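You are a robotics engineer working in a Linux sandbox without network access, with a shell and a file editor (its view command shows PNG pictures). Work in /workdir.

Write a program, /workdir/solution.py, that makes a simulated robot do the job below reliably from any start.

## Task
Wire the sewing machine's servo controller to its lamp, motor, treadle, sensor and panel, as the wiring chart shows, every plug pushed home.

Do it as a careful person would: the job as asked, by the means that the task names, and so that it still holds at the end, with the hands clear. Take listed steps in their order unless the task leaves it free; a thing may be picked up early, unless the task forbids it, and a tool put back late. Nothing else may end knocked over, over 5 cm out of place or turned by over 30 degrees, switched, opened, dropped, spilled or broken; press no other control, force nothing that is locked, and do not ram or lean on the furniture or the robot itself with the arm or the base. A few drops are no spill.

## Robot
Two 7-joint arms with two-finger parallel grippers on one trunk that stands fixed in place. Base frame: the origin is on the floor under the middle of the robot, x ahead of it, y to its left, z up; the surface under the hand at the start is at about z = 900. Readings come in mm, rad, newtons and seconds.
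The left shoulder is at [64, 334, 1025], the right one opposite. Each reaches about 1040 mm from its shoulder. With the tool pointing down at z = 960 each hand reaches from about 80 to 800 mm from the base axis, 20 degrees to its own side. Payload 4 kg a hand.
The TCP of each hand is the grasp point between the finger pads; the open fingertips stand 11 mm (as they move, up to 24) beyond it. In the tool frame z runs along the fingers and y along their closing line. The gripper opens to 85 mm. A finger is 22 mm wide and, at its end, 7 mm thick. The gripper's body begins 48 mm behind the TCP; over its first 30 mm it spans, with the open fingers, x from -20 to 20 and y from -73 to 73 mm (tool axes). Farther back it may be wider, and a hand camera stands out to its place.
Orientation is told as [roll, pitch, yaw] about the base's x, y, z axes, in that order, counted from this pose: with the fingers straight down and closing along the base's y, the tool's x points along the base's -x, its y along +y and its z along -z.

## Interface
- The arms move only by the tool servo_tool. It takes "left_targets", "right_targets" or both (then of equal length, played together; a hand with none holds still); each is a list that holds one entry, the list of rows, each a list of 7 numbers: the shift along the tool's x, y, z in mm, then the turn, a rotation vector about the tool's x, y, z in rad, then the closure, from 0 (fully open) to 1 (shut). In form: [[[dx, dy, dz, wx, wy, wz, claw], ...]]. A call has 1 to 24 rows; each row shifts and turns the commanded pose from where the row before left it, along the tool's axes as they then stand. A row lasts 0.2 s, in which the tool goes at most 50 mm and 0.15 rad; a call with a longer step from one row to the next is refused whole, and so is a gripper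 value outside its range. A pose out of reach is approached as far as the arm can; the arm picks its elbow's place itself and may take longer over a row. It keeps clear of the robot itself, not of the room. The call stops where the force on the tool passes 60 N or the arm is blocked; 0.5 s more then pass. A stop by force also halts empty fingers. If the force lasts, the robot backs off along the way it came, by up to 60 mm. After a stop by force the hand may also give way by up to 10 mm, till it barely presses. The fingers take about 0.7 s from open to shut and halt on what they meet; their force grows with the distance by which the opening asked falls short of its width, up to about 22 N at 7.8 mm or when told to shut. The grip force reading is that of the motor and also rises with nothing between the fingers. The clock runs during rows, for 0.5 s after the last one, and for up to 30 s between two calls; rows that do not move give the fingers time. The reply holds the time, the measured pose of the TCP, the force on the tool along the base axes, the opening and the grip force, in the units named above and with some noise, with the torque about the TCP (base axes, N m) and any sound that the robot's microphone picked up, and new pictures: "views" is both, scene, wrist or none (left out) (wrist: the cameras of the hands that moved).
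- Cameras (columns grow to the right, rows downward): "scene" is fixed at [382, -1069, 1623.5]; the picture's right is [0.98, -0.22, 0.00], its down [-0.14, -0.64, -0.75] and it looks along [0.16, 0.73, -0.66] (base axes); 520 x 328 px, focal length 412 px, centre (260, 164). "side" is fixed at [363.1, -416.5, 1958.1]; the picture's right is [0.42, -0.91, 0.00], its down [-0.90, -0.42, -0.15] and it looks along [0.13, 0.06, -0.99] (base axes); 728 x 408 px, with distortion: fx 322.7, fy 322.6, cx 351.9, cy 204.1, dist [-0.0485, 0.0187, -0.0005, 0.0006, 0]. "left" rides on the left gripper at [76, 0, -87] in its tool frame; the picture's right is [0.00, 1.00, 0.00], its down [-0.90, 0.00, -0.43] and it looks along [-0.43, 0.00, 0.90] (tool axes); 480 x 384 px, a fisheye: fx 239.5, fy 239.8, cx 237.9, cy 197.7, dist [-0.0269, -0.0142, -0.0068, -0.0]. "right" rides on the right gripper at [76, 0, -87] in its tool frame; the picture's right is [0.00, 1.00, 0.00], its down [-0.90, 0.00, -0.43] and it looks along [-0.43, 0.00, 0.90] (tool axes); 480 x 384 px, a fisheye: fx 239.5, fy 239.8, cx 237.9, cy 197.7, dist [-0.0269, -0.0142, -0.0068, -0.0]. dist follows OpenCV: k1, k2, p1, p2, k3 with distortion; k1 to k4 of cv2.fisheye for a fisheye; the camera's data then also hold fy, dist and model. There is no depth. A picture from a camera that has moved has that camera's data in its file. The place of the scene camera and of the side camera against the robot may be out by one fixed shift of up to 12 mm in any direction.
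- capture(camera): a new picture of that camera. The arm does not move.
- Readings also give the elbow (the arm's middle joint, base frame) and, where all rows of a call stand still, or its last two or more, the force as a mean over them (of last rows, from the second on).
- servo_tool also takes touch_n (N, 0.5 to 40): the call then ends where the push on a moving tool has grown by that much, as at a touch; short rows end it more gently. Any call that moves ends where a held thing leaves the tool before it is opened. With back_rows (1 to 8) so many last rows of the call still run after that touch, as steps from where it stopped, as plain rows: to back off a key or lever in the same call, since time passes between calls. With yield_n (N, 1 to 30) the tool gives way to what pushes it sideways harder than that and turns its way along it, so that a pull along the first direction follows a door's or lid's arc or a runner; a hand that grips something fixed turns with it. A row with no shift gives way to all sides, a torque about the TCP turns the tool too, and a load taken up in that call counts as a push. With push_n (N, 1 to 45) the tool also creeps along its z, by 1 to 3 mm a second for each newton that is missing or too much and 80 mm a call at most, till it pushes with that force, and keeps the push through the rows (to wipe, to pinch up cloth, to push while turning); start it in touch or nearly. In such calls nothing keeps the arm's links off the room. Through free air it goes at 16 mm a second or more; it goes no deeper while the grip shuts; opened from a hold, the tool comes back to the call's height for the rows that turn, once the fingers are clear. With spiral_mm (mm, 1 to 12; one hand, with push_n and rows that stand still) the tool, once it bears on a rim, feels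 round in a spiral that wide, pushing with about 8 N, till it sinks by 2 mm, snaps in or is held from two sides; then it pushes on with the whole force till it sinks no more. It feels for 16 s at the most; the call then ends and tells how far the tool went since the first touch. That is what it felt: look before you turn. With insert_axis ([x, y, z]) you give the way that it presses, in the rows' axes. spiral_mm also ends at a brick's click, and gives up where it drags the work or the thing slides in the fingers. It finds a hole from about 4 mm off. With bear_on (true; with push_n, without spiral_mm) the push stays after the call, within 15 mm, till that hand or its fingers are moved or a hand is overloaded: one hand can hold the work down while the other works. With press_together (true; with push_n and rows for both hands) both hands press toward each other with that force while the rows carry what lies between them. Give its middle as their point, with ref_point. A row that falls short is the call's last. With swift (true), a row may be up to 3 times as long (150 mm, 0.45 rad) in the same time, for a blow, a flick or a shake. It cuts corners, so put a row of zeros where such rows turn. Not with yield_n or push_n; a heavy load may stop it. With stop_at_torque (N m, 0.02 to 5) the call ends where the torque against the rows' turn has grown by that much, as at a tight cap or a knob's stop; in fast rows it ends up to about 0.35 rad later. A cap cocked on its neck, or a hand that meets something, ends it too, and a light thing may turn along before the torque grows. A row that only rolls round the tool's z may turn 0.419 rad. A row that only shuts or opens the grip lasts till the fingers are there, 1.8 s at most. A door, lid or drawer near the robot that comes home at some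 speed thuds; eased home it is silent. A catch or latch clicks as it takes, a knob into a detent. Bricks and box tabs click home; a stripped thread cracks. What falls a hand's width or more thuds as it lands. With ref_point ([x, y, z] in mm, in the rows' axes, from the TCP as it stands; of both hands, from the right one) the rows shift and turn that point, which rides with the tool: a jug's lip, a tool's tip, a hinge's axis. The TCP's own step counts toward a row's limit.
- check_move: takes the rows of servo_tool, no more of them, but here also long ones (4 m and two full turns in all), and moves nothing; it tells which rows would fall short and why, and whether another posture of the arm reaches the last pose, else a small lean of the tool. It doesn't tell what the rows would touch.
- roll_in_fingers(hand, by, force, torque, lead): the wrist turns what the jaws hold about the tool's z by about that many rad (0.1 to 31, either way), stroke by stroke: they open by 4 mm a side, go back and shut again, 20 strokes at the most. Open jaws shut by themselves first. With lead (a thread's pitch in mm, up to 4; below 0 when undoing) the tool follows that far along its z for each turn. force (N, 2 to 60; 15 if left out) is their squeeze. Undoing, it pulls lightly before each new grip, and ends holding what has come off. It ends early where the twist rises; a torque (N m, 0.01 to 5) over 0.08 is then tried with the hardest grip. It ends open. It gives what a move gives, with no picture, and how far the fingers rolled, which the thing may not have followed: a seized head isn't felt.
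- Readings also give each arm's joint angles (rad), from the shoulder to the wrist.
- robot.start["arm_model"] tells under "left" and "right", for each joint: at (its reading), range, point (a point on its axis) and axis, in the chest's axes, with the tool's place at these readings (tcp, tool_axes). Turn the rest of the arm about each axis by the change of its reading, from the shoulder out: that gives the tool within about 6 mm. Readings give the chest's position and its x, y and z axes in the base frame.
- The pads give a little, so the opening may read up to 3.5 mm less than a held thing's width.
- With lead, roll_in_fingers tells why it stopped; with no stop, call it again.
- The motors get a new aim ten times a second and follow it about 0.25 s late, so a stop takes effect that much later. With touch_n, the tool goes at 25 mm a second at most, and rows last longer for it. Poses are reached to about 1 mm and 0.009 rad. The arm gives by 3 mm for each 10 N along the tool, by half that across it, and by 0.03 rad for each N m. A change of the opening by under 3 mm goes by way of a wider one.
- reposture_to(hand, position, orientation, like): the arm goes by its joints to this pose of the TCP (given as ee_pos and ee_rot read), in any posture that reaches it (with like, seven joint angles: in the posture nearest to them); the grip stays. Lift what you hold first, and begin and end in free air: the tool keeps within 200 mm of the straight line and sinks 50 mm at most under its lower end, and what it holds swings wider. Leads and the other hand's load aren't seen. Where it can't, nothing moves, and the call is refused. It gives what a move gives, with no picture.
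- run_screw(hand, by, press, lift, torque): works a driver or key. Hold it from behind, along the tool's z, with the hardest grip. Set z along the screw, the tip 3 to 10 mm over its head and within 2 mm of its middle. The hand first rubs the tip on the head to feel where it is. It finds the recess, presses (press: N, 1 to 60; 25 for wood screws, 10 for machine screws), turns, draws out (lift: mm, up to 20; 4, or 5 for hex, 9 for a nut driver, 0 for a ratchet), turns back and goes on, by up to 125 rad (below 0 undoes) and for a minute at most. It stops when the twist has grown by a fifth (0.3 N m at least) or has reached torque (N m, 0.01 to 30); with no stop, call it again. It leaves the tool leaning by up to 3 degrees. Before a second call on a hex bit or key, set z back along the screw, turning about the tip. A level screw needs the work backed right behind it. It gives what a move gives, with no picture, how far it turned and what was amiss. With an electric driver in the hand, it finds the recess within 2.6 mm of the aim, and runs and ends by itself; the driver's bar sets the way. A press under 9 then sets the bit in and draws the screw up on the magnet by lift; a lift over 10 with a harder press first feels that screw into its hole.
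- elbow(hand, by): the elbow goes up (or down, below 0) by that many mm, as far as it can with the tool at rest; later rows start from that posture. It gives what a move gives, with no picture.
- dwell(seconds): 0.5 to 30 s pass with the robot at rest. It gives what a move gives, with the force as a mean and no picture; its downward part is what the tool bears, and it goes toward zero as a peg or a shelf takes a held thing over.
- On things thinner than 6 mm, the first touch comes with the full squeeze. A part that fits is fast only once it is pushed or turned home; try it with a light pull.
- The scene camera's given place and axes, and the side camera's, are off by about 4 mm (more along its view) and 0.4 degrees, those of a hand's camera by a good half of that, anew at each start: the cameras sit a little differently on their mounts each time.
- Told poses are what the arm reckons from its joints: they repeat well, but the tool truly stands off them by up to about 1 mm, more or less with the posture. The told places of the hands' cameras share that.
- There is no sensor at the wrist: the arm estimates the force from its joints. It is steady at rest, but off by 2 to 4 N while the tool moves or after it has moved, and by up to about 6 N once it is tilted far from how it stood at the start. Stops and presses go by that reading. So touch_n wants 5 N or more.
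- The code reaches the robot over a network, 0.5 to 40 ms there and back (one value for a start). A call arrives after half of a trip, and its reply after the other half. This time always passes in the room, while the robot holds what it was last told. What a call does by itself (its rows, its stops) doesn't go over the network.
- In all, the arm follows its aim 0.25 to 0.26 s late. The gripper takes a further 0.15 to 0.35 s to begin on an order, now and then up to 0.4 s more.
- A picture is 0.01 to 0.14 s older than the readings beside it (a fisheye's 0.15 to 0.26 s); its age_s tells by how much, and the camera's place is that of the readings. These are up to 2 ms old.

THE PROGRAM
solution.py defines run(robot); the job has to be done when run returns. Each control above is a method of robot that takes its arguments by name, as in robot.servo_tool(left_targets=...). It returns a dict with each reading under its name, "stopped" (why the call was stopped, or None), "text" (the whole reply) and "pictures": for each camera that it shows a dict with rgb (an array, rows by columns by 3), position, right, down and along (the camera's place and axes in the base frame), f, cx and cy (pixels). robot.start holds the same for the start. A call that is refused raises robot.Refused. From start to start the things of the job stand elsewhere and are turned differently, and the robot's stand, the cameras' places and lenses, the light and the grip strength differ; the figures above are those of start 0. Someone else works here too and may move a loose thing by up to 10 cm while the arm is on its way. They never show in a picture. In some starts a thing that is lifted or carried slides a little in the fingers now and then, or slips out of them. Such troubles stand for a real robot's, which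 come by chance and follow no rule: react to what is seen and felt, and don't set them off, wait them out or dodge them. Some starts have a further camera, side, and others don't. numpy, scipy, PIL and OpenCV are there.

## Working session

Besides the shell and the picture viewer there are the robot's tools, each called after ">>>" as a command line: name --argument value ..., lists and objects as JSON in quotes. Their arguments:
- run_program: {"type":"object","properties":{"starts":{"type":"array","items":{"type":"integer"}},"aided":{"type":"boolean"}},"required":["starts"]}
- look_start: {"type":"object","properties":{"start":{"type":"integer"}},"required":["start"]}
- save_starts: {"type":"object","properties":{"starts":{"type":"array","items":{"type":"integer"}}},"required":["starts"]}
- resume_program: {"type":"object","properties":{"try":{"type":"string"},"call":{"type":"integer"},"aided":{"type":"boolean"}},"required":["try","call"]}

Start 0 reads:
clock: 0.0
left_ee_pos: [457.2, -51.9, 1156.0]
left_ee_rot: [0.0, -0.002, 0.0]
left_force: [0.0, 0.0, 0.0]
left_wrist_torque: [0.0, 0.0, 0.0]
left_gripper_width: 85.2
left_grip_force: 0.1
left_joint angles: [0.735, 0.654, -0.093, 0.572, 0.061, 1.915, 2.353]
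left_elbow: [252.8, 162.2, 1359.1]
right_ee_pos: [301.5, -451.9, 1155.7]
right_ee_rot: [0.002, 0.002, -0.002]
right_force: [0.0, 0.0, 0.0]
right_wrist_torque: [0.0, 0.0, 0.0]
right_gripper_width: 85.2
right_grip_force: 0.0
right_joint angles: [-1.044, -0.103, -0.489, 1.59, -0.049, 1.644, -2.59]
right_elbow: [31.0, -292.9, 1443.0]
chest position: [-0.0, 0.1, 1024.7]
chest axes: [[1.0, -0.0002, 0.0], [0.0002, 1.0, 0.0], [0.0, 0.0, 1.0]]
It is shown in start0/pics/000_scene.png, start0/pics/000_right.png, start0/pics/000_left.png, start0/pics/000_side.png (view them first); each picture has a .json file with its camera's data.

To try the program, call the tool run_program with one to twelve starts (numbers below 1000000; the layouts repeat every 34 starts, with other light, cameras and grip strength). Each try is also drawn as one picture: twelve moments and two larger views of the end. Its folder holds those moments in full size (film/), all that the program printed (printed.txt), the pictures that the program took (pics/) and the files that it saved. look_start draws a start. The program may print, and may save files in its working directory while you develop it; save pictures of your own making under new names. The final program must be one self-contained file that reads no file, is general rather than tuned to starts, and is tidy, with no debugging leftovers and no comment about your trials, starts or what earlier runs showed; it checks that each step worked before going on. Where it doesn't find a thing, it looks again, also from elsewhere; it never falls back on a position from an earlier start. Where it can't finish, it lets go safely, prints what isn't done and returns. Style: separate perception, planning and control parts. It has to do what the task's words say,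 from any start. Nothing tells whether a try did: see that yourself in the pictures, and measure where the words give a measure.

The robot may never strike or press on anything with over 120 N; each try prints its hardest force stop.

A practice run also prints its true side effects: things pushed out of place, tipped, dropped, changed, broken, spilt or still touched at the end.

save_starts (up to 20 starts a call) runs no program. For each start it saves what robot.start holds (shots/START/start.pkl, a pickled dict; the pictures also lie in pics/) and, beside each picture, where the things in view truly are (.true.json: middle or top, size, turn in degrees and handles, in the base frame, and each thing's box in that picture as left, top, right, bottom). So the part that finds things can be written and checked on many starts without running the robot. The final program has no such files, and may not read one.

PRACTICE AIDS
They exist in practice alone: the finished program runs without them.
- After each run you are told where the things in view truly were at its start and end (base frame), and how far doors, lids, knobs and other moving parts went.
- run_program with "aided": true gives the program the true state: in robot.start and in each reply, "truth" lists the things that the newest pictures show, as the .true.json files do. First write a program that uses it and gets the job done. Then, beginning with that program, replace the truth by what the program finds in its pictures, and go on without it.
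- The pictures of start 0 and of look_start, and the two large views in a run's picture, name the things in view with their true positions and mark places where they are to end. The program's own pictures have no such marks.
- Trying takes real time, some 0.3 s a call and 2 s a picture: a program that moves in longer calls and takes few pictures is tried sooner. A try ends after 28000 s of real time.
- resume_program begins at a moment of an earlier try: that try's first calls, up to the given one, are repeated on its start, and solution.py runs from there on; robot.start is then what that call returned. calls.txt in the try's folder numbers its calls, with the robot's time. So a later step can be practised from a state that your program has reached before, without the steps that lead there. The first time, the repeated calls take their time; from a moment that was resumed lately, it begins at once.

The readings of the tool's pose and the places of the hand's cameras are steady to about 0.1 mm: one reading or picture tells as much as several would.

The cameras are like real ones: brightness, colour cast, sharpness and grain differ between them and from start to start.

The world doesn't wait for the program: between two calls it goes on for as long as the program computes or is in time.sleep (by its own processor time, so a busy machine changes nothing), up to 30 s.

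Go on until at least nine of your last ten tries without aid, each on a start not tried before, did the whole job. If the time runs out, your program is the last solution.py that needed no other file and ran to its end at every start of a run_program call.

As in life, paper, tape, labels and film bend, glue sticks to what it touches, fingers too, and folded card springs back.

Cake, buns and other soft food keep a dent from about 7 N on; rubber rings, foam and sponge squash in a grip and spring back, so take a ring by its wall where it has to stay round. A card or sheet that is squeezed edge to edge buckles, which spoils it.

```bash
cd /workdir; ls -laR . | head -60; cat start0/pics/*.json; nproc; free -g; python3 -c "import sys, numpy, scipy, cv2, PIL; print(sys.version, numpy.__version__, scipy.__version__, cv2.__version__)"
```

```text
.:
total 16
drwxr-xr-x  4 agent agent 4096 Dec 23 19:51 .
drwxr-xr-x 22 root  root  4096 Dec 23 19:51 ..
drwxr-xr-x  2 agent agent 4096 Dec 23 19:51 pics
drwxr-xr-x  3 agent agent 4096 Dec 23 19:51 start0

./pics:
total 8
drwxr-xr-x 2 agent agent 4096 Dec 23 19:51 .
drwxr-xr-x 4 agent agent 4096 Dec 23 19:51 ..

./start0:
total 12
drwxr-xr-x 3 agent agent 4096 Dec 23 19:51 .
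drwxr-xr-x 4 agent agent 4096 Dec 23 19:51 ..
drwxr-xr-x 2 agent agent 4096 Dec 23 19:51 pics

./start0/pics:
total 1292
drwxr-xr-x 2 agent agent   4096 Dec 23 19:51 .
drwxr-xr-x 3 agent agent   4096 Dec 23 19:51 ..
-rw-r--r-- 1 agent agent    269 Jan  1  1970 000_left.json
-rw-r--r-- 1 agent agent 306792 Jan  1  1970 000_left.png
-rw-r--r-- 1 agent agent    266 Jan  1  1970 000_right.json
-rw-r--r-- 1 agent agent 259774 Jan  1  1970 000_right.png
-rw-r--r-- 1 agent agent    197 Jan  1  1970 000_scene.json
-rw-r--r-- 1 agent agent 278263 Jan  1  1970 000_scene.png
-rw-r--r-- 1 agent agent    272 Jan  1  1970 000_side.json
-rw-r--r-- 1 agent agent 447543 Jan  1  1970 000_side.png
{"position": [380.5, -51.7, 1243.8], "right": [0.0003, 1.0, 0.0011], "down": [0.9027, -0.0007, 0.4304], "along": [0.4304, 0.0009, -0.9027], "f": 239.5, "cx": 237.9, "cy": 197.7, "fy": 239.8, "dist": [-0.0269, -0.0142, -0.0068, -0.0], "model": "fisheye", "age_s": 0.186}{"position": [225.8, -451.7, 1242.7], "right": [0.003, 1.0, 0.0015], "down": [0.9037, -0.0033, 0.4283], "along": [0.4283, 0.0, -0.9037], "f": 239.5, "cx": 237.9, "cy": 197.7, "fy": 239.8, "dist": [-0.0269, -0.0142, -0.0068, -0.0], "model": "fisheye", "age_s": 0.241}{"position": [382.0, -1069.0, 1623.5], "right": [0.9759, -0.2181, 0.0], "down": [-0.1439, -0.644, -0.7514], "along": [0.1639, 0.7333, -0.6598], "f": 411.7, "cx": 260.0, "cy": 164.0, "age_s": 0.104}{"position": [363.1, -416.5, 1958.1], "right": [0.42, -0.9075, 0.0], "down": [-0.8977, -0.4155, -0.1464], "along": [0.1329, 0.0615, -0.9892], "f": 322.7, "cx": 351.9, "cy": 204.1, "fy": 322.6, "dist": [-0.0485, 0.0187, -0.0005, 0.0006, 0], "model": "radial", "age_s": 0.1}2
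               total        used        free      shared  buff/cache   available
Mem:               3           0           3           0           0           3
Swap:              0           0           0
3.13.15 (main, Aug  5 2026, 12:25:43) [GCC 15.3.0] 2.3.5 1.16.1 4.12.0
```

View /workdir/start0/pics/000_scene.png

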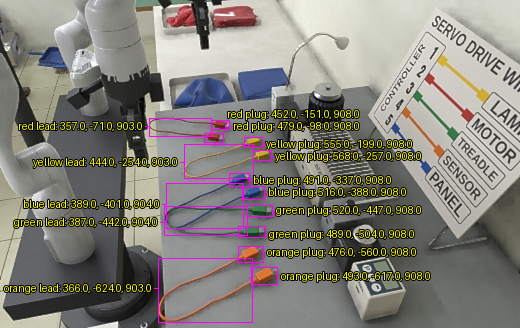

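View /workdir/start0/pics/000_right.png

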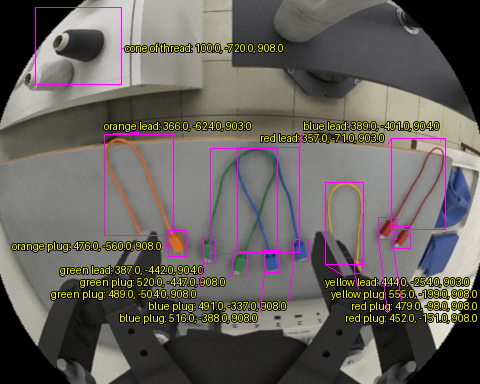

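View /workdir/start0/pics/000_left.png

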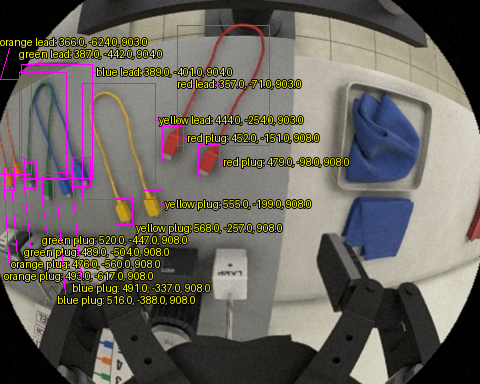

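View /workdir/start0/pics/000_side.png

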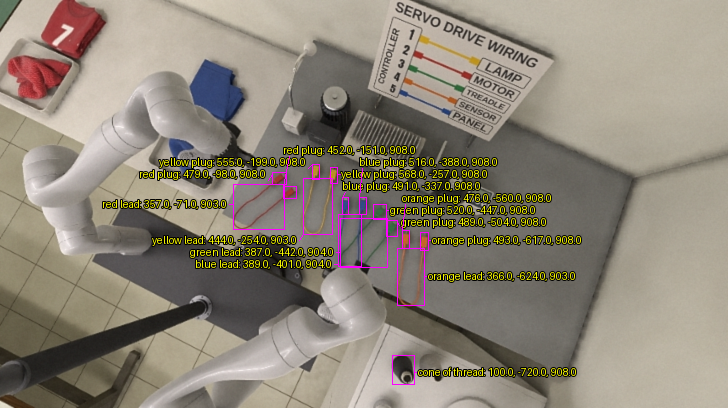

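>>> save_starts --starts '[0,1,2,3,4,5,6,7,8,9,10,11,12,13,14,15,16,17,18,19]'

```text
shots/0: start.pkl, pics/000_scene.true.json, pics/000_right.true.json, pics/000_left.true.json, pics/000_side.true.json
shots/1: start.pkl, pics/000_scene.true.json, pics/000_right.true.json, pics/000_left.true.json, pics/000_side.true.json
shots/2: start.pkl, pics/000_scene.true.json, pics/000_right.true.json, pics/000_left.true.json, pics/000_side.true.json
shots/3: start.pkl, pics/000_scene.true.json, pics/000_right.true.json, pics/000_left.true.json, pics/000_side.true.json
shots/4: start.pkl, pics/000_scene.true.json, pics/000_right.true.json, pics/000_left.true.json, pics/000_side.true.json
shots/5: start.pkl, pics/000_scene.true.json, pics/000_right.true.json, pics/000_left.true.json, pics/000_side.true.json
shots/6: start.pkl, pics/000_scene.true.json, pics/000_right.true.json, pics/000_left.true.json, pics/000_side.true.json
shots/7: start.pkl, pics/000_scene.true.json, pics/000_right.true.json, pics/000_left.true.json, pics/000_side.true.json
shots/8: start.pkl, pics/000_scene.true.json, pics/000_right.true.json, pics/000_left.true.json, pics/000_side.true.json
shots/9: start.pkl, pics/000_scene.true.json, pics/000_right.true.json, pics/000_left.true.json, pics/000_side.true.json
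shots/10: start.pkl, pics/000_scene.true.json, pics/000_right.true.json, pics/000_left.true.json, pics/000_side.true.json
shots/11: start.pkl, pics/000_scene.true.json, pics/000_right.true.json, pics/000_left.true.json, pics/000_side.true.json
shots/12: start.pkl, pics/000_scene.true.json, pics/000_right.true.json, pics/000_left.true.json, pics/000_side.true.json
shots/13: start.pkl, pics/000_scene.true.json, pics/000_right.true.json, pics/000_left.true.json, pics/000_side.true.json
shots/14: start.pkl, pics/000_scene.true.json, pics/000_right.true.json, pics/000_left.true.json, pics/000_side.true.json
shots/15: start.pkl, pics/000_scene.true.json, pics/000_right.true.json, pics/000_left.true.json, pics/000_side.true.json
shots/16: start.pkl, pics/000_scene.true.json, pics/000_right.true.json, pics/000_left.true.json, pics/000_side.true.json
shots/17: start.pkl, pics/000_scene.true.json, pics/000_right.true.json, pics/000_left.true.json, pics/000_side.true.json
shots/18: start.pkl, pics/000_scene.true.json, pics/000_right.true.json, pics/000_left.true.json, pics/000_side.true.json
shots/19: start.pkl, pics/000_scene.true.json, pics/000_right.true.json, pics/000_left.true.json, pics/000_side.true.json
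```

```bash
cd /workdir; ls shots/0 shots/0/pics; cat shots/0/pics/000_side.true.json; echo; python3 -c "
import pickle
s=pickle.load(open('shots/0/start.pkl','rb'))
for k,v in s.items():
    if k=='pictures':
        for c,p in v.items():
            print(c,{a:(b.shape if a=='rgb' else b) for a,b in p.items()})
    else: print(k,':',v)
"
```

```text
shots/0:
pics
start.pkl

shots/0/pics:
000_left.json
000_left.png
000_left.true.json
000_right.json
000_right.png
000_right.true.json
000_scene.json
000_scene.png
000_scene.true.json
000_side.json
000_side.png
000_side.true.json
{"time_s": 0.0, "things": [{"name": "yellow lead", "centre": [444.0, -254.0, 903.0], "corners": [[544.0, -262.0, 908.0], [531.0, -204.0, 908.0], [369.0, -250.0, 902.0], [374.0, -292.0, 902.0]], "top_z": 908.0, "box": [303, 178, 332, 234]}, {"name": "yellow plug", "centre": [555.0, -199.0, 908.0], "size": [19.0, 16.0, 54.0], "yaw": -78.0, "tilt": 90, "foot_top_z": [900.0, 916.0], "box": [312, 164, 319, 179]}, {"name": "yellow plug", "centre": [568.0, -257.0, 908.0], "size": [19.0, 16.0, 54.0], "yaw": -78.0, "tilt": 90, "foot_top_z": [900.0, 916.0], "box": [330, 167, 337, 183]}, {"name": "red lead", "centre": [357.0, -71.0, 903.0], "corners": [[457.0, -87.0, 908.0], [292.0, -23.0, 902.0], [280.0, -58.0, 902.0], [430.0, -140.0, 908.0]], "top_z": 908.0, "box": [233, 184, 284, 229]}, {"name": "red plug", "centre": [479.0, -98.0, 908.0], "size": [19.0, 16.0, 53.0], "yaw": -116.0, "tilt": 90, "foot_top_z": [900.0, 916.0], "box": [272, 172, 286, 184]}, {"name": "red plug", "centre": [452.0, -151.0, 908.0], "size": [19.0, 16.0, 53.0], "yaw": -116.0, "tilt": 90, "foot_top_z": [900.0, 916.0], "box": [283, 186, 296, 198]}, {"name": "green lead", "centre": [387.0, -442.0, 904.0], "corners": [[495.0, -439.0, 908.0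], [319.0, -400.0, 905.0], [309.0, -435.0, 906.0], [463.0, -500.0, 908.0]], "top_z": 908.0, "box": [340, 218, 387, 267]}, {"name": "green plug", "centre": [520.0, -447.0, 908.0], "size": [19.0, 16.0, 57.0], "yaw": -107.0, "tilt": 90, "foot_top_z": [900.0, 916.0], "box": [373, 204, 386, 219]}, {"name": "green plug", "centre": [489.0, -504.0, 908.0], "size": [19.0, 16.0, 57.0], "yaw": -99.0, "tilt": 90, "foot_top_z": [900.0, 916.0], "box": [386, 220, 397, 236]}, {"name": "orange lead", "centre": [366.0, -624.0, 903.0], "corners": [[467.0, -625.0, 908.0], [450.0, -568.0, 908.0], [293.0, -622.0, 902.0], [300.0, -667.0, 902.0]], "top_z": 908.0, "box": [397, 248, 424, 305]}, {"name": "orange plug", "centre": [476.0, -560.0, 908.0], "size": [19.0, 16.0, 58.0], "yaw": -73.0, "tilt": 90, "foot_top_z": [900.0, 916.0], "box": [402, 230, 409, 248]}, {"name": "orange plug", "centre": [493.0, -617.0, 908.0], "size": [19.0, 16.0, 58.0], "yaw": -73.0, "tilt": 90, "foot_top_z": [900.0, 916.0], "box": [420, 232, 428, 250]}, {"name": "blue lead", "centre": [389.0, -401.0, 904.0], "corners": [[492.0, -394.0, 908.0], [468.0, -344.0, 908.0], [310.0, -409.0, 902.0], [324.0, -449.0, 902.0]], "top_z": 908.0, "box": [338, 214, 361, 266]}, {"name": "blue plug", "centre": [491.0, -337.0, 908.0], "size": [19.0, 16.0, 53.0], "yaw": -72.0, "tilt": 90, "foot_top_z": [900.0, 916.0], "box": [342, 197, 348, 214]}, {"name": "blue plug", "centre": [516.0, -388.0, 908.0], "size": [19.0, 16.0, 53.0], "yaw": -74.0, "tilt": 90, "foot_top_z": [900.0, 916.0], "box": [359, 197, 366, 214]}, {"name": "cone of thread", "centre": [100.0, -720.0, 908.0], "size": [68.0, 68.0, 117.0], "yaw": -90.0, "tilt": 0, "foot_top_z": [850.0, 967.0], "box": [392, 355, 414, 384]}]}
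stopped : None
text : clock: 0.0
left_ee_pos: [457.2, -51.9, 1156.0]
left_ee_rot: [0.0, -0.002, 0.0]
left_force: [0.0, 0.0, 0.0]
left_wrist_torque: [0.0, 0.0, 0.0]
left_gripper_width: 85.2
left_grip_force: 0.1
left_joint angles: [0.735, 0.654, -0.093, 0.572, 0.061, 1.915, 2.353]
left_elbow: [252.8, 162.2, 1359.1]
right_ee_pos: [301.5, -451.9, 1155.7]
right_ee_rot: [0.002, 0.002, -0.002]
right_force: [0.0, 0.0, 0.0]
right_wrist_torque: [0.0, 0.0, 0.0]
right_gripper_width: 85.2
right_grip_force: 0.0
right_joint angles: [-1.044, -0.103, -0.489, 1.59, -0.049, 1.644, -2.59]
right_elbow: [31.0, -292.9, 1443.0]
chest position: [-0.0, 0.1, 1024.7]
chest axes: [[1.0, -0.0002, 0.0], [0.0002, 1.0, 0.0], [0.0, 0.0, 1.0]]
clock : 0.0
left_ee_pos : [457.2, -51.9, 1156.0]
left_ee_rot : [0.0, -0.002, 0.0]
left_force : [0.0, 0.0, 0.0]
left_wrist_torque : [0.0, 0.0, 0.0]
left_gripper_width : 85.2
left_grip_force : 0.1
left_joint angles : [0.735, 0.654, -0.093, 0.572, 0.061, 1.915, 2.353]
left_elbow : [252.8, 162.2, 1359.1]
right_ee_pos : [301.5, -451.9, 1155.7]
right_ee_rot : [0.002, 0.002, -0.002]
right_force : [0.0, 0.0, 0.0]
right_wrist_torque : [0.0, 0.0, 0.0]
right_gripper_width : 85.2
right_grip_force : 0.0
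right_joint angles : [-1.044, -0.103, -0.489, 1.59, -0.049, 1.644, -2.59]
right_elbow : [31.0, -292.9, 1443.0]
chest position : [-0.0, 0.1, 1024.7]
chest axes : [[1.0, -0.0002, 0.0], [0.0002, 1.0, 0.0], [0.0, 0.0, 1.0]]
scene {'position': array([  382. , -1069. ,  1623.5]), 'right': array([ 0.9759, -0.2181,  0.    ]), 'down': array([-0.1439, -0.644 , -0.7514]), 'along': array([ 0.1639,  0.7333, -0.6598]), 'f': 411.7, 'cx': 260.0, 'cy': 164.0, 'age_s': 0.104, 'rgb': (328, 520, 3)}
right {'position': array([ 225.8, -451.7, 1242.7]), 'right': array([0.003 , 1.    , 0.0015]), 'down': array([ 0.9037, -0.0033,  0.4283]), 'along': array([ 0.4283,  0.    , -0.9037]), 'f': 239.5, 'cx': 237.9, 'cy': 197.7, 'fy': 239.8, 'dist': array([-0.0269, -0.0142, -0.0068, -0.    ]), 'model': 'fisheye', 'age_s': 0.241, 'rgb': (384, 480, 3)}
left {'position': array([ 380.5,  -51.7, 1243.8]), 'right': array([3.0e-04, 1.0e+00, 1.1e-03]), 'down': array([ 9.027e-01, -7.000e-04,  4.304e-01]), 'along': array([ 4.304e-01,  9.000e-04, -9.027e-01]), 'f': 239.5, 'cx': 237.9, 'cy': 197.7, 'fy': 239.8, 'dist': array([-0.0269, -0.0142, -0.0068, -0.    ]), 'model': 'fisheye', 'age_s': 0.186, 'rgb': (384, 480, 3)}
side {'position': array([ 363.1, -416.5, 1958.1]), 'right': array([ 0.42  , -0.9075,  0.    ]), 'down': array([-0.8977, -0.4155, -0.1464]), 'along': array([ 0.1329,  0.0615, -0.9892]), 'f': 322.7, 'cx': 351.9, 'cy': 204.1, 'fy': 322.6, 'dist': array([-0.0485,  0.0187, -0.0005,  0.0006,  0.    ]), 'model': 'radial', 'age_s': 0.1, 'rgb': (408, 728, 3)}
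arm_model : {'left': {'at': [0.73531, 0.65467, -0.09303, 0.57299, 0.06144, 1.91515, 2.35288], 'range': [[-3.05433, 3.05433], [-2.19911, 2.19911], [-3.05433, 3.05433], [0.03491, 2.53073], [-3.05433, 3.05433], [-2.04204, 2.04204], [-3.05433, 3.05433]], 'point': [[60.0, 330.0, -128.4], [63.6, 334.0, 0.0], [162.9, 252.8, 166.9], [253.2, 162.5, 334.1], [386.9, 18.9, 404.9], [457.0, -52.0, 440.7], [457.1, -52.0, 273.3]], 'axis': [[0.0, 0.0, -1.0], [0.6709, 0.7416, 0.0], [0.4515, -0.4085, 0.7933], [0.7226, 0.689, -0.0565], [0.6632, -0.6678, 0.3379], [0.7093, 0.7049, 0.0012], [0.0012, 0.0005, -1.0]], 'slides': [False, False, False, False, False, False, False], 'tcp': [457.2, -52.0, 131.2], 'tool_axes': [[-1.0, -0.0003, -0.0012], [-0.0003, 1.0, 0.0005], [0.0012, 0.0005, -1.0]]}, 'right': {'at': [-1.04423, -0.10297, -0.48956, 1.59017, -0.04869, 1.64393, -2.59059], 'range': [[-3.05433, 3.05433], [-2.19911, 2.19911], [-3.05433, 3.05433], [0.03491, 2.53073], [-3.05433, 3.05433], [-2.04204, 2.04204], [-3.05433, 3.05433]], 'point': [[60.0, -330.0, -128.4], [55.4, -332.7, 0.0], [39.0, -317.2, 209.3], [31.5, -293.1, 418.2], [211.7, -397.0, 432.8], [301.7, -452.4, 440.4], [301.6, -452.0, 272.9]], 'axis': [[0.0, 0.0, 1.0], [0.8645, 0.5026, 0.0], [0.0516, -0.0888, -0.9947], [0.5279, 0.848, -0.0483], [-0.8486, 0.5242, -0.0714], [0.5255, 0.8508, 0.0002], [0.0013, -0.0011, 1.0]], 'slides': [False, False, False, False, False, False, False], 'tcp': [301.4, -451.9, 130.9], 'tool_axes': [[-1.0, 0.0023, 0.0013], [0.0023, 1.0, 0.0011], [-0.0013, 0.0011, -1.0]]}}
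```

>>> save_starts --starts '[20,21,22,23,24,25,26,27,28,29,30,31,32,33,34,35]'

```text
shots/20: start.pkl, pics/000_scene.true.json, pics/000_right.true.json, pics/000_left.true.json, pics/000_side.true.json
shots/21: start.pkl, pics/000_scene.true.json, pics/000_right.true.json, pics/000_left.true.json, pics/000_side.true.json
shots/22: start.pkl, pics/000_scene.true.json, pics/000_right.true.json, pics/000_left.true.json, pics/000_side.true.json
shots/23: start.pkl, pics/000_scene.true.json, pics/000_right.true.json, pics/000_left.true.json, pics/000_side.true.json
shots/24: start.pkl, pics/000_scene.true.json, pics/000_right.true.json, pics/000_left.true.json, pics/000_side.true.json
shots/25: start.pkl, pics/000_scene.true.json, pics/000_right.true.json, pics/000_left.true.json, pics/000_side.true.json
shots/26: start.pkl, pics/000_scene.true.json, pics/000_right.true.json, pics/000_left.true.json, pics/000_side.true.json
shots/27: start.pkl, pics/000_scene.true.json, pics/000_right.true.json, pics/000_left.true.json, pics/000_side.true.json
shots/28: start.pkl, pics/000_scene.true.json, pics/000_right.true.json, pics/000_left.true.json, pics/000_side.true.json
shots/29: start.pkl, pics/000_scene.true.json, pics/000_right.true.json, pics/000_left.true.json, pics/000_side.true.json
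shots/30: start.pkl, pics/000_scene.true.json, pics/000_right.true.json, pics/000_left.true.json, pics/000_side.true.json
shots/31: start.pkl, pics/000_scene.true.json, pics/000_right.true.json, pics/000_left.true.json, pics/000_side.true.json
shots/32: start.pkl, pics/000_scene.true.json, pics/000_right.true.json, pics/000_left.true.json, pics/000_side.true.json
shots/33: start.pkl, pics/000_scene.true.json, pics/000_right.true.json, pics/000_left.true.json, pics/000_side.true.json
shots/34: start.pkl, pics/000_scene.true.json, pics/000_right.true.json, pics/000_left.true.json, pics/000_side.true.json
shots/35: start.pkl, pics/000_scene.true.json, pics/000_right.true.json, pics/000_left.true.json, pics/000_side.true.json
```

```bash
cd /workdir; mkdir -p v; cat > mont.py <<'E'
import sys, pickle, numpy as np, cv2
def mont(imgs, cols, scale=1.0, labels=None):
    imgs=[cv2.resize(i,None,fx=scale,fy=scale,interpolation=cv2.INTER_CUBIC if scale>1 else cv2.INTER_AREA) for i in imgs]
    h=max(i.shape[0] for i in imgs); w=max(i.shape[1] for i in imgs)
    rows=(len(imgs)+cols-1)//cols
    M=np.zeros((rows*h,cols*w,3),np.uint8)
    for k,i in enumerate(imgs):
        r,c=divmod(k,cols); M[r*h:r*h+i.shape[0],c*w:c*w+i.shape[1]]=i
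        if labels: cv2.putText(M,str(labels[k]),(c*w+4,r*h+18),cv2.FONT_HERSHEY_SIMPLEX,0.6,(255,0,255),2)
    return M
def save(n,rgb): cv2.imwrite(n,rgb[...,::-1])
def start(n): return pickle.load(open(f'/workdir/shots/{n}/start.pkl','rb'))
E
python3 -c "
from mont import *
for a in range(3):
    r=range(a*12,a*12+12)
    save(f'v/scene{a}.png',mont([start(n)['pictures']['scene']['rgb'] for n in r],3,1,list(r)))
    save(f'v/side{a}.png',mont([start(n)['pictures']['side']['rgb'] for n in r],3,0.9,list(r)))
s=start(0)['pictures']
save('v/a.png',mont([s['scene']['rgb']],1,3))
save('v/b.png',mont([s['side']['rgb']],1,2.5))
for n in range(36):
    s=start(n); print(n,s['left_ee_pos'],s['right_ee_pos'],s['chest position'],s['pictures']['scene']['position'],s['pictures']['scene']['f'],s['pictures']['scene']['rgb'].shape,s['pictures']['side']['position'],s['pictures']['left']['f'],s['pictures']['left']['rgb'].shape)
"
```

```text
0 [457.2, -51.9, 1156.0] [301.5, -451.9, 1155.7] [-0.0, 0.1, 1024.7] [  382.  -1069.   1623.5] 411.7 (328, 520, 3) [ 363.1 -416.5 1958.1] 239.5 (384, 480, 3)
1 [372.1, -56.0, 1156.4] [313.9, -443.6, 1204.2] [-0.1, -0.0, 1024.7] [ 392.  -827.9 1778.3] 434.7 (328, 520, 3) [ 398.4  286.4 1748.5] 239.5 (384, 480, 3)
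2 [371.7, -60.6, 1156.7] [405.2, -503.1, 1156.2] [0.0, 0.0, 1025.0] [ 220.   415.7 1535. ] 395.5 (328, 520, 3) [ 375.   -68.8 1929.4] 239.5 (384, 480, 3)
3 [368.9, -74.1, 1155.9] [380.3, -526.1, 1155.9] [0.1, 0.0, 1024.7] [ 267.6  526.5 1381.8] 363.5 (328, 520, 3) [ 237.9 -293.6 1938. ] 239.5 (384, 480, 3)
4 [374.0, -35.6, 1229.8] [332.6, -483.7, 1155.5] [-0.1, -0.0, 1024.8] [  263.5 -1014.3  1636.3] 393.7 (328, 520, 3) [ 220.4 -184.2 1939.6] 239.5 (384, 480, 3)
5 [459.5, -21.2, 1156.0] [381.1, -491.1, 1156.3] [-0.1, -0.1, 1024.7] [-107.9 -775.8 1613.1] 425.3 (328, 520, 3) [ 243.2 -218.7 1955.4] 239.5 (384, 480, 3)
6 [371.4, -63.4, 1181.6] [292.2, -355.4, 1229.4] [0.2, -0.0, 1024.8] [ 385.9 -872.3 1746.9] 424.3 (328, 520, 3) [ 362.8 -257.4 1968. ] 239.5 (384, 480, 3)
7 [458.2, -35.9, 1155.7] [260.8, -378.3, 1224.2] [-0.1, 0.1, 1024.7] [ -35.  -916.6 1298.5] 436.7 (328, 520, 3) [ 397.7 -395.7 1953.4] 239.5 (384, 480, 3)
8 [371.7, -57.5, 1156.0] [249.7, -385.7, 1235.7] [0.1, -0.0, 1024.8] [ 156.6 -890.2 1708.6] 401.8 (328, 520, 3) [ 172.8   39.  2228.7] 239.5 (384, 480, 3)
9 [459.8, -1.5, 1155.9] [270.1, -371.5, 1221.9] [-0.0, 0.2, 1024.8] [ 390.1  564.4 1248. ] 425.8 (328, 520, 3) [ 346.9 -293.7 1959. ] 239.5 (384, 480, 3)
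10 [372.6, -52.1, 1220.9] [394.7, -487.0, 1156.1] [0.1, 0.3, 1024.9] [-102.9 -887.5 1514.7] 416.1 (328, 520, 3) [ 356.2 -113.  1924.8] 239.5 (384, 480, 3)
11 [458.2, -32.7, 1155.7] [403.0, -425.1, 1156.5] [-0.0, -0.1, 1024.7] [  338.5 -1019.   1618.5] 414.1 (328, 520, 3) [ 349.5 -156.3 1944.3] 239.5 (384, 480, 3)
12 [459.2, -23.2, 1156.5] [354.6, -412.2, 1156.5] [0.0, -0.0, 1024.8] [  -8.2 -962.7 1371.5] 420.0 (328, 520, 3) [ 355.3 -566.5 1918.4] 239.5 (384, 480, 3)
13 [375.9, -5.2, 1228.9] [338.2, -496.7, 1195.1] [0.1, 0.0, 1025.0] [  380.3 -1008.6  1610.2] 408.9 (328, 520, 3) [ 292.8 -371.6 1939.8] 239.5 (384, 480, 3)
14 [372.8, -49.6, 1208.1] [356.3, -411.1, 1208.4] [-0.1, 0.0, 1024.8] [   4.  -935.8 1511.9] 381.6 (328, 520, 3) [ 342.2  429.  1511.5] 239.5 (384, 480, 3)
15 [458.8, -39.1, 1155.8] [358.0, -494.7, 1187.0] [0.3, 0.1, 1025.0] [ 366.2  566.  1224.6] 440.6 (328, 520, 3) [ 242.3  -61.2 1922.2] 239.5 (384, 480, 3)
16 [459.4, -20.3, 1156.2] [336.4, -427.1, 1182.2] [-0.0, 0.1, 1024.9] [  98.2 -898.9 1537.2] 384.8 (328, 520, 3) [ 351.7 -416.8 1939.1] 239.5 (384, 480, 3)
17 [368.8, -73.7, 1156.1] [301.3, -452.4, 1155.9] [-0.1, 0.2, 1024.7] [ 312.7 -927.5 1739.2] 410.0 (328, 520, 3) [ 316.8 -341.8 1969. ] 239.5 (384, 480, 3)
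18 [372.2, -52.8, 1189.5] [256.4, -381.3, 1231.9] [0.0, 0.0, 1024.6] [ -30.7 -901.2 1374.2] 425.7 (328, 520, 3) [ 397.  -589.4 1901.1] 239.5 (384, 480, 3)
19 [371.0, -62.0, 1155.9] [366.0, -401.7, 1190.5] [0.0, -0.0, 1024.9] [ 286.6 -968.9 1636.1] 369.8 (328, 520, 3) [ 244.2  441.  1552.2] 239.5 (384, 480, 3)
20 [459.7, -8.0, 1156.6] [419.5, -497.5, 1156.0] [-0.2, 0.1, 1024.8] [ -39.9 -856.  1556.5] 420.6 (328, 520, 3) [ 308.8 -158.8 1958.6] 239.5 (384, 480, 3)
21 [459.1, -15.9, 1156.1] [311.2, -445.8, 1200.6] [0.1, 0.0, 1024.8] [ -72.1 -884.4 1378.1] 435.8 (328, 520, 3) [ 163.6  505.5 1223.5] 239.5 (384, 480, 3)
22 [376.0, -12.7, 1221.8] [377.6, -475.3, 1156.4] [-0.0, -0.0, 1024.8] [ 318.7  535.1 1320.2] 416.5 (328, 520, 3) [ 355.  -139.2 1948.1] 239.5 (384, 480, 3)
23 [459.2, -14.6, 1156.2] [382.4, -496.3, 1156.3] [-0.2, -0.1, 1024.9] [ 349.5 -897.8 1717.9] 418.1 (328, 520, 3) [ 151.7 -124.4 1902.3] 239.5 (384, 480, 3)
24 [371.6, -59.6, 1156.2] [376.5, -460.5, 1156.0] [-0.0, 0.0, 1024.9] [ 445.9  428.1 1594.4] 373.9 (328, 520, 3) [ 384.6 -518.6 1937.3] 239.5 (384, 480, 3)
25 [372.6, -52.5, 1213.7] [318.7, -330.5, 1213.2] [0.1, -0.0, 1024.8] [ -98.2 -871.7 1330.8] 450.6 (328, 520, 3) [ 191.4  512.  1257.3] 239.5 (384, 480, 3)
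26 [459.3, -29.4, 1156.2] [331.1, -430.1, 1211.7] [-0.0, -0.1, 1024.9] [-134.1 -821.9 1412.6] 393.7 (328, 520, 3) [ 373.9 -563.1 1914.2] 239.5 (384, 480, 3)
27 [459.1, -28.2, 1179.7] [358.8, -408.5, 1192.8] [0.2, -0.2, 1024.7] [ 333.6 -937.7 1631.6] 392.5 (328, 520, 3) [ 439.6 -334.  1961. ] 239.5 (384, 480, 3)
28 [458.6, -18.5, 1156.2] [328.1, -433.4, 1190.6] [0.1, 0.2, 1024.9] [ 235.3  555.6 1246.2] 434.1 (328, 520, 3) [   6.7 -397.8 2251.7] 239.5 (384, 480, 3)
29 [457.7, -45.5, 1156.1] [341.5, -422.9, 1181.8] [-0.1, -0.2, 1024.8] [ 194.3 -929.7 1625.9] 349.5 (328, 520, 3) [ 218.8 -483.1 2281.8] 239.5 (384, 480, 3)
30 [458.6, -33.5, 1156.0] [294.0, -457.0, 1183.5] [0.1, -0.1, 1024.8] [ 255.9  550.8 1262.9] 421.6 (328, 520, 3) [ 331.3 -366.1 1950.8] 239.5 (384, 480, 3)
31 [372.0, -55.8, 1156.3] [313.2, -444.4, 1156.2] [-0.1, 0.1, 1025.1] [-104.2 -846.9 1316.2] 429.6 (328, 520, 3) [ 425.6 -393.8 1955.6] 239.5 (384, 480, 3)
32 [459.6, -14.8, 1155.9] [377.5, -500.4, 1156.1] [0.1, -0.0, 1025.0] [ 287.9  539.6 1376.7] 395.2 (328, 520, 3) [ 406.4 -266.5 1966.9] 239.5 (384, 480, 3)
33 [458.8, -30.8, 1156.0] [382.9, -516.0, 1156.0] [0.0, 0.1, 1024.9] [ -81.7 -829.3 1418.9] 450.6 (328, 520, 3) [ 414.4 -353.5 1957.9] 239.5 (384, 480, 3)
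34 [459.1, -26.8, 1155.9] [349.8, -416.3, 1180.9] [0.1, -0.0, 1024.7] [ -78.3 -962.3 1346.2] 408.8 (328, 520, 3) [ 395.9 -296.6 1955.7] 239.5 (384, 480, 3)
35 [455.6, -61.1, 1156.1] [316.1, -333.6, 1228.9] [-0.0, -0.0, 1024.7] [ 442.  -790.8 1812.5] 439.5 (328, 520, 3) [ 297.4 -427.3 2297.8] 239.5 (384, 480, 3)
```

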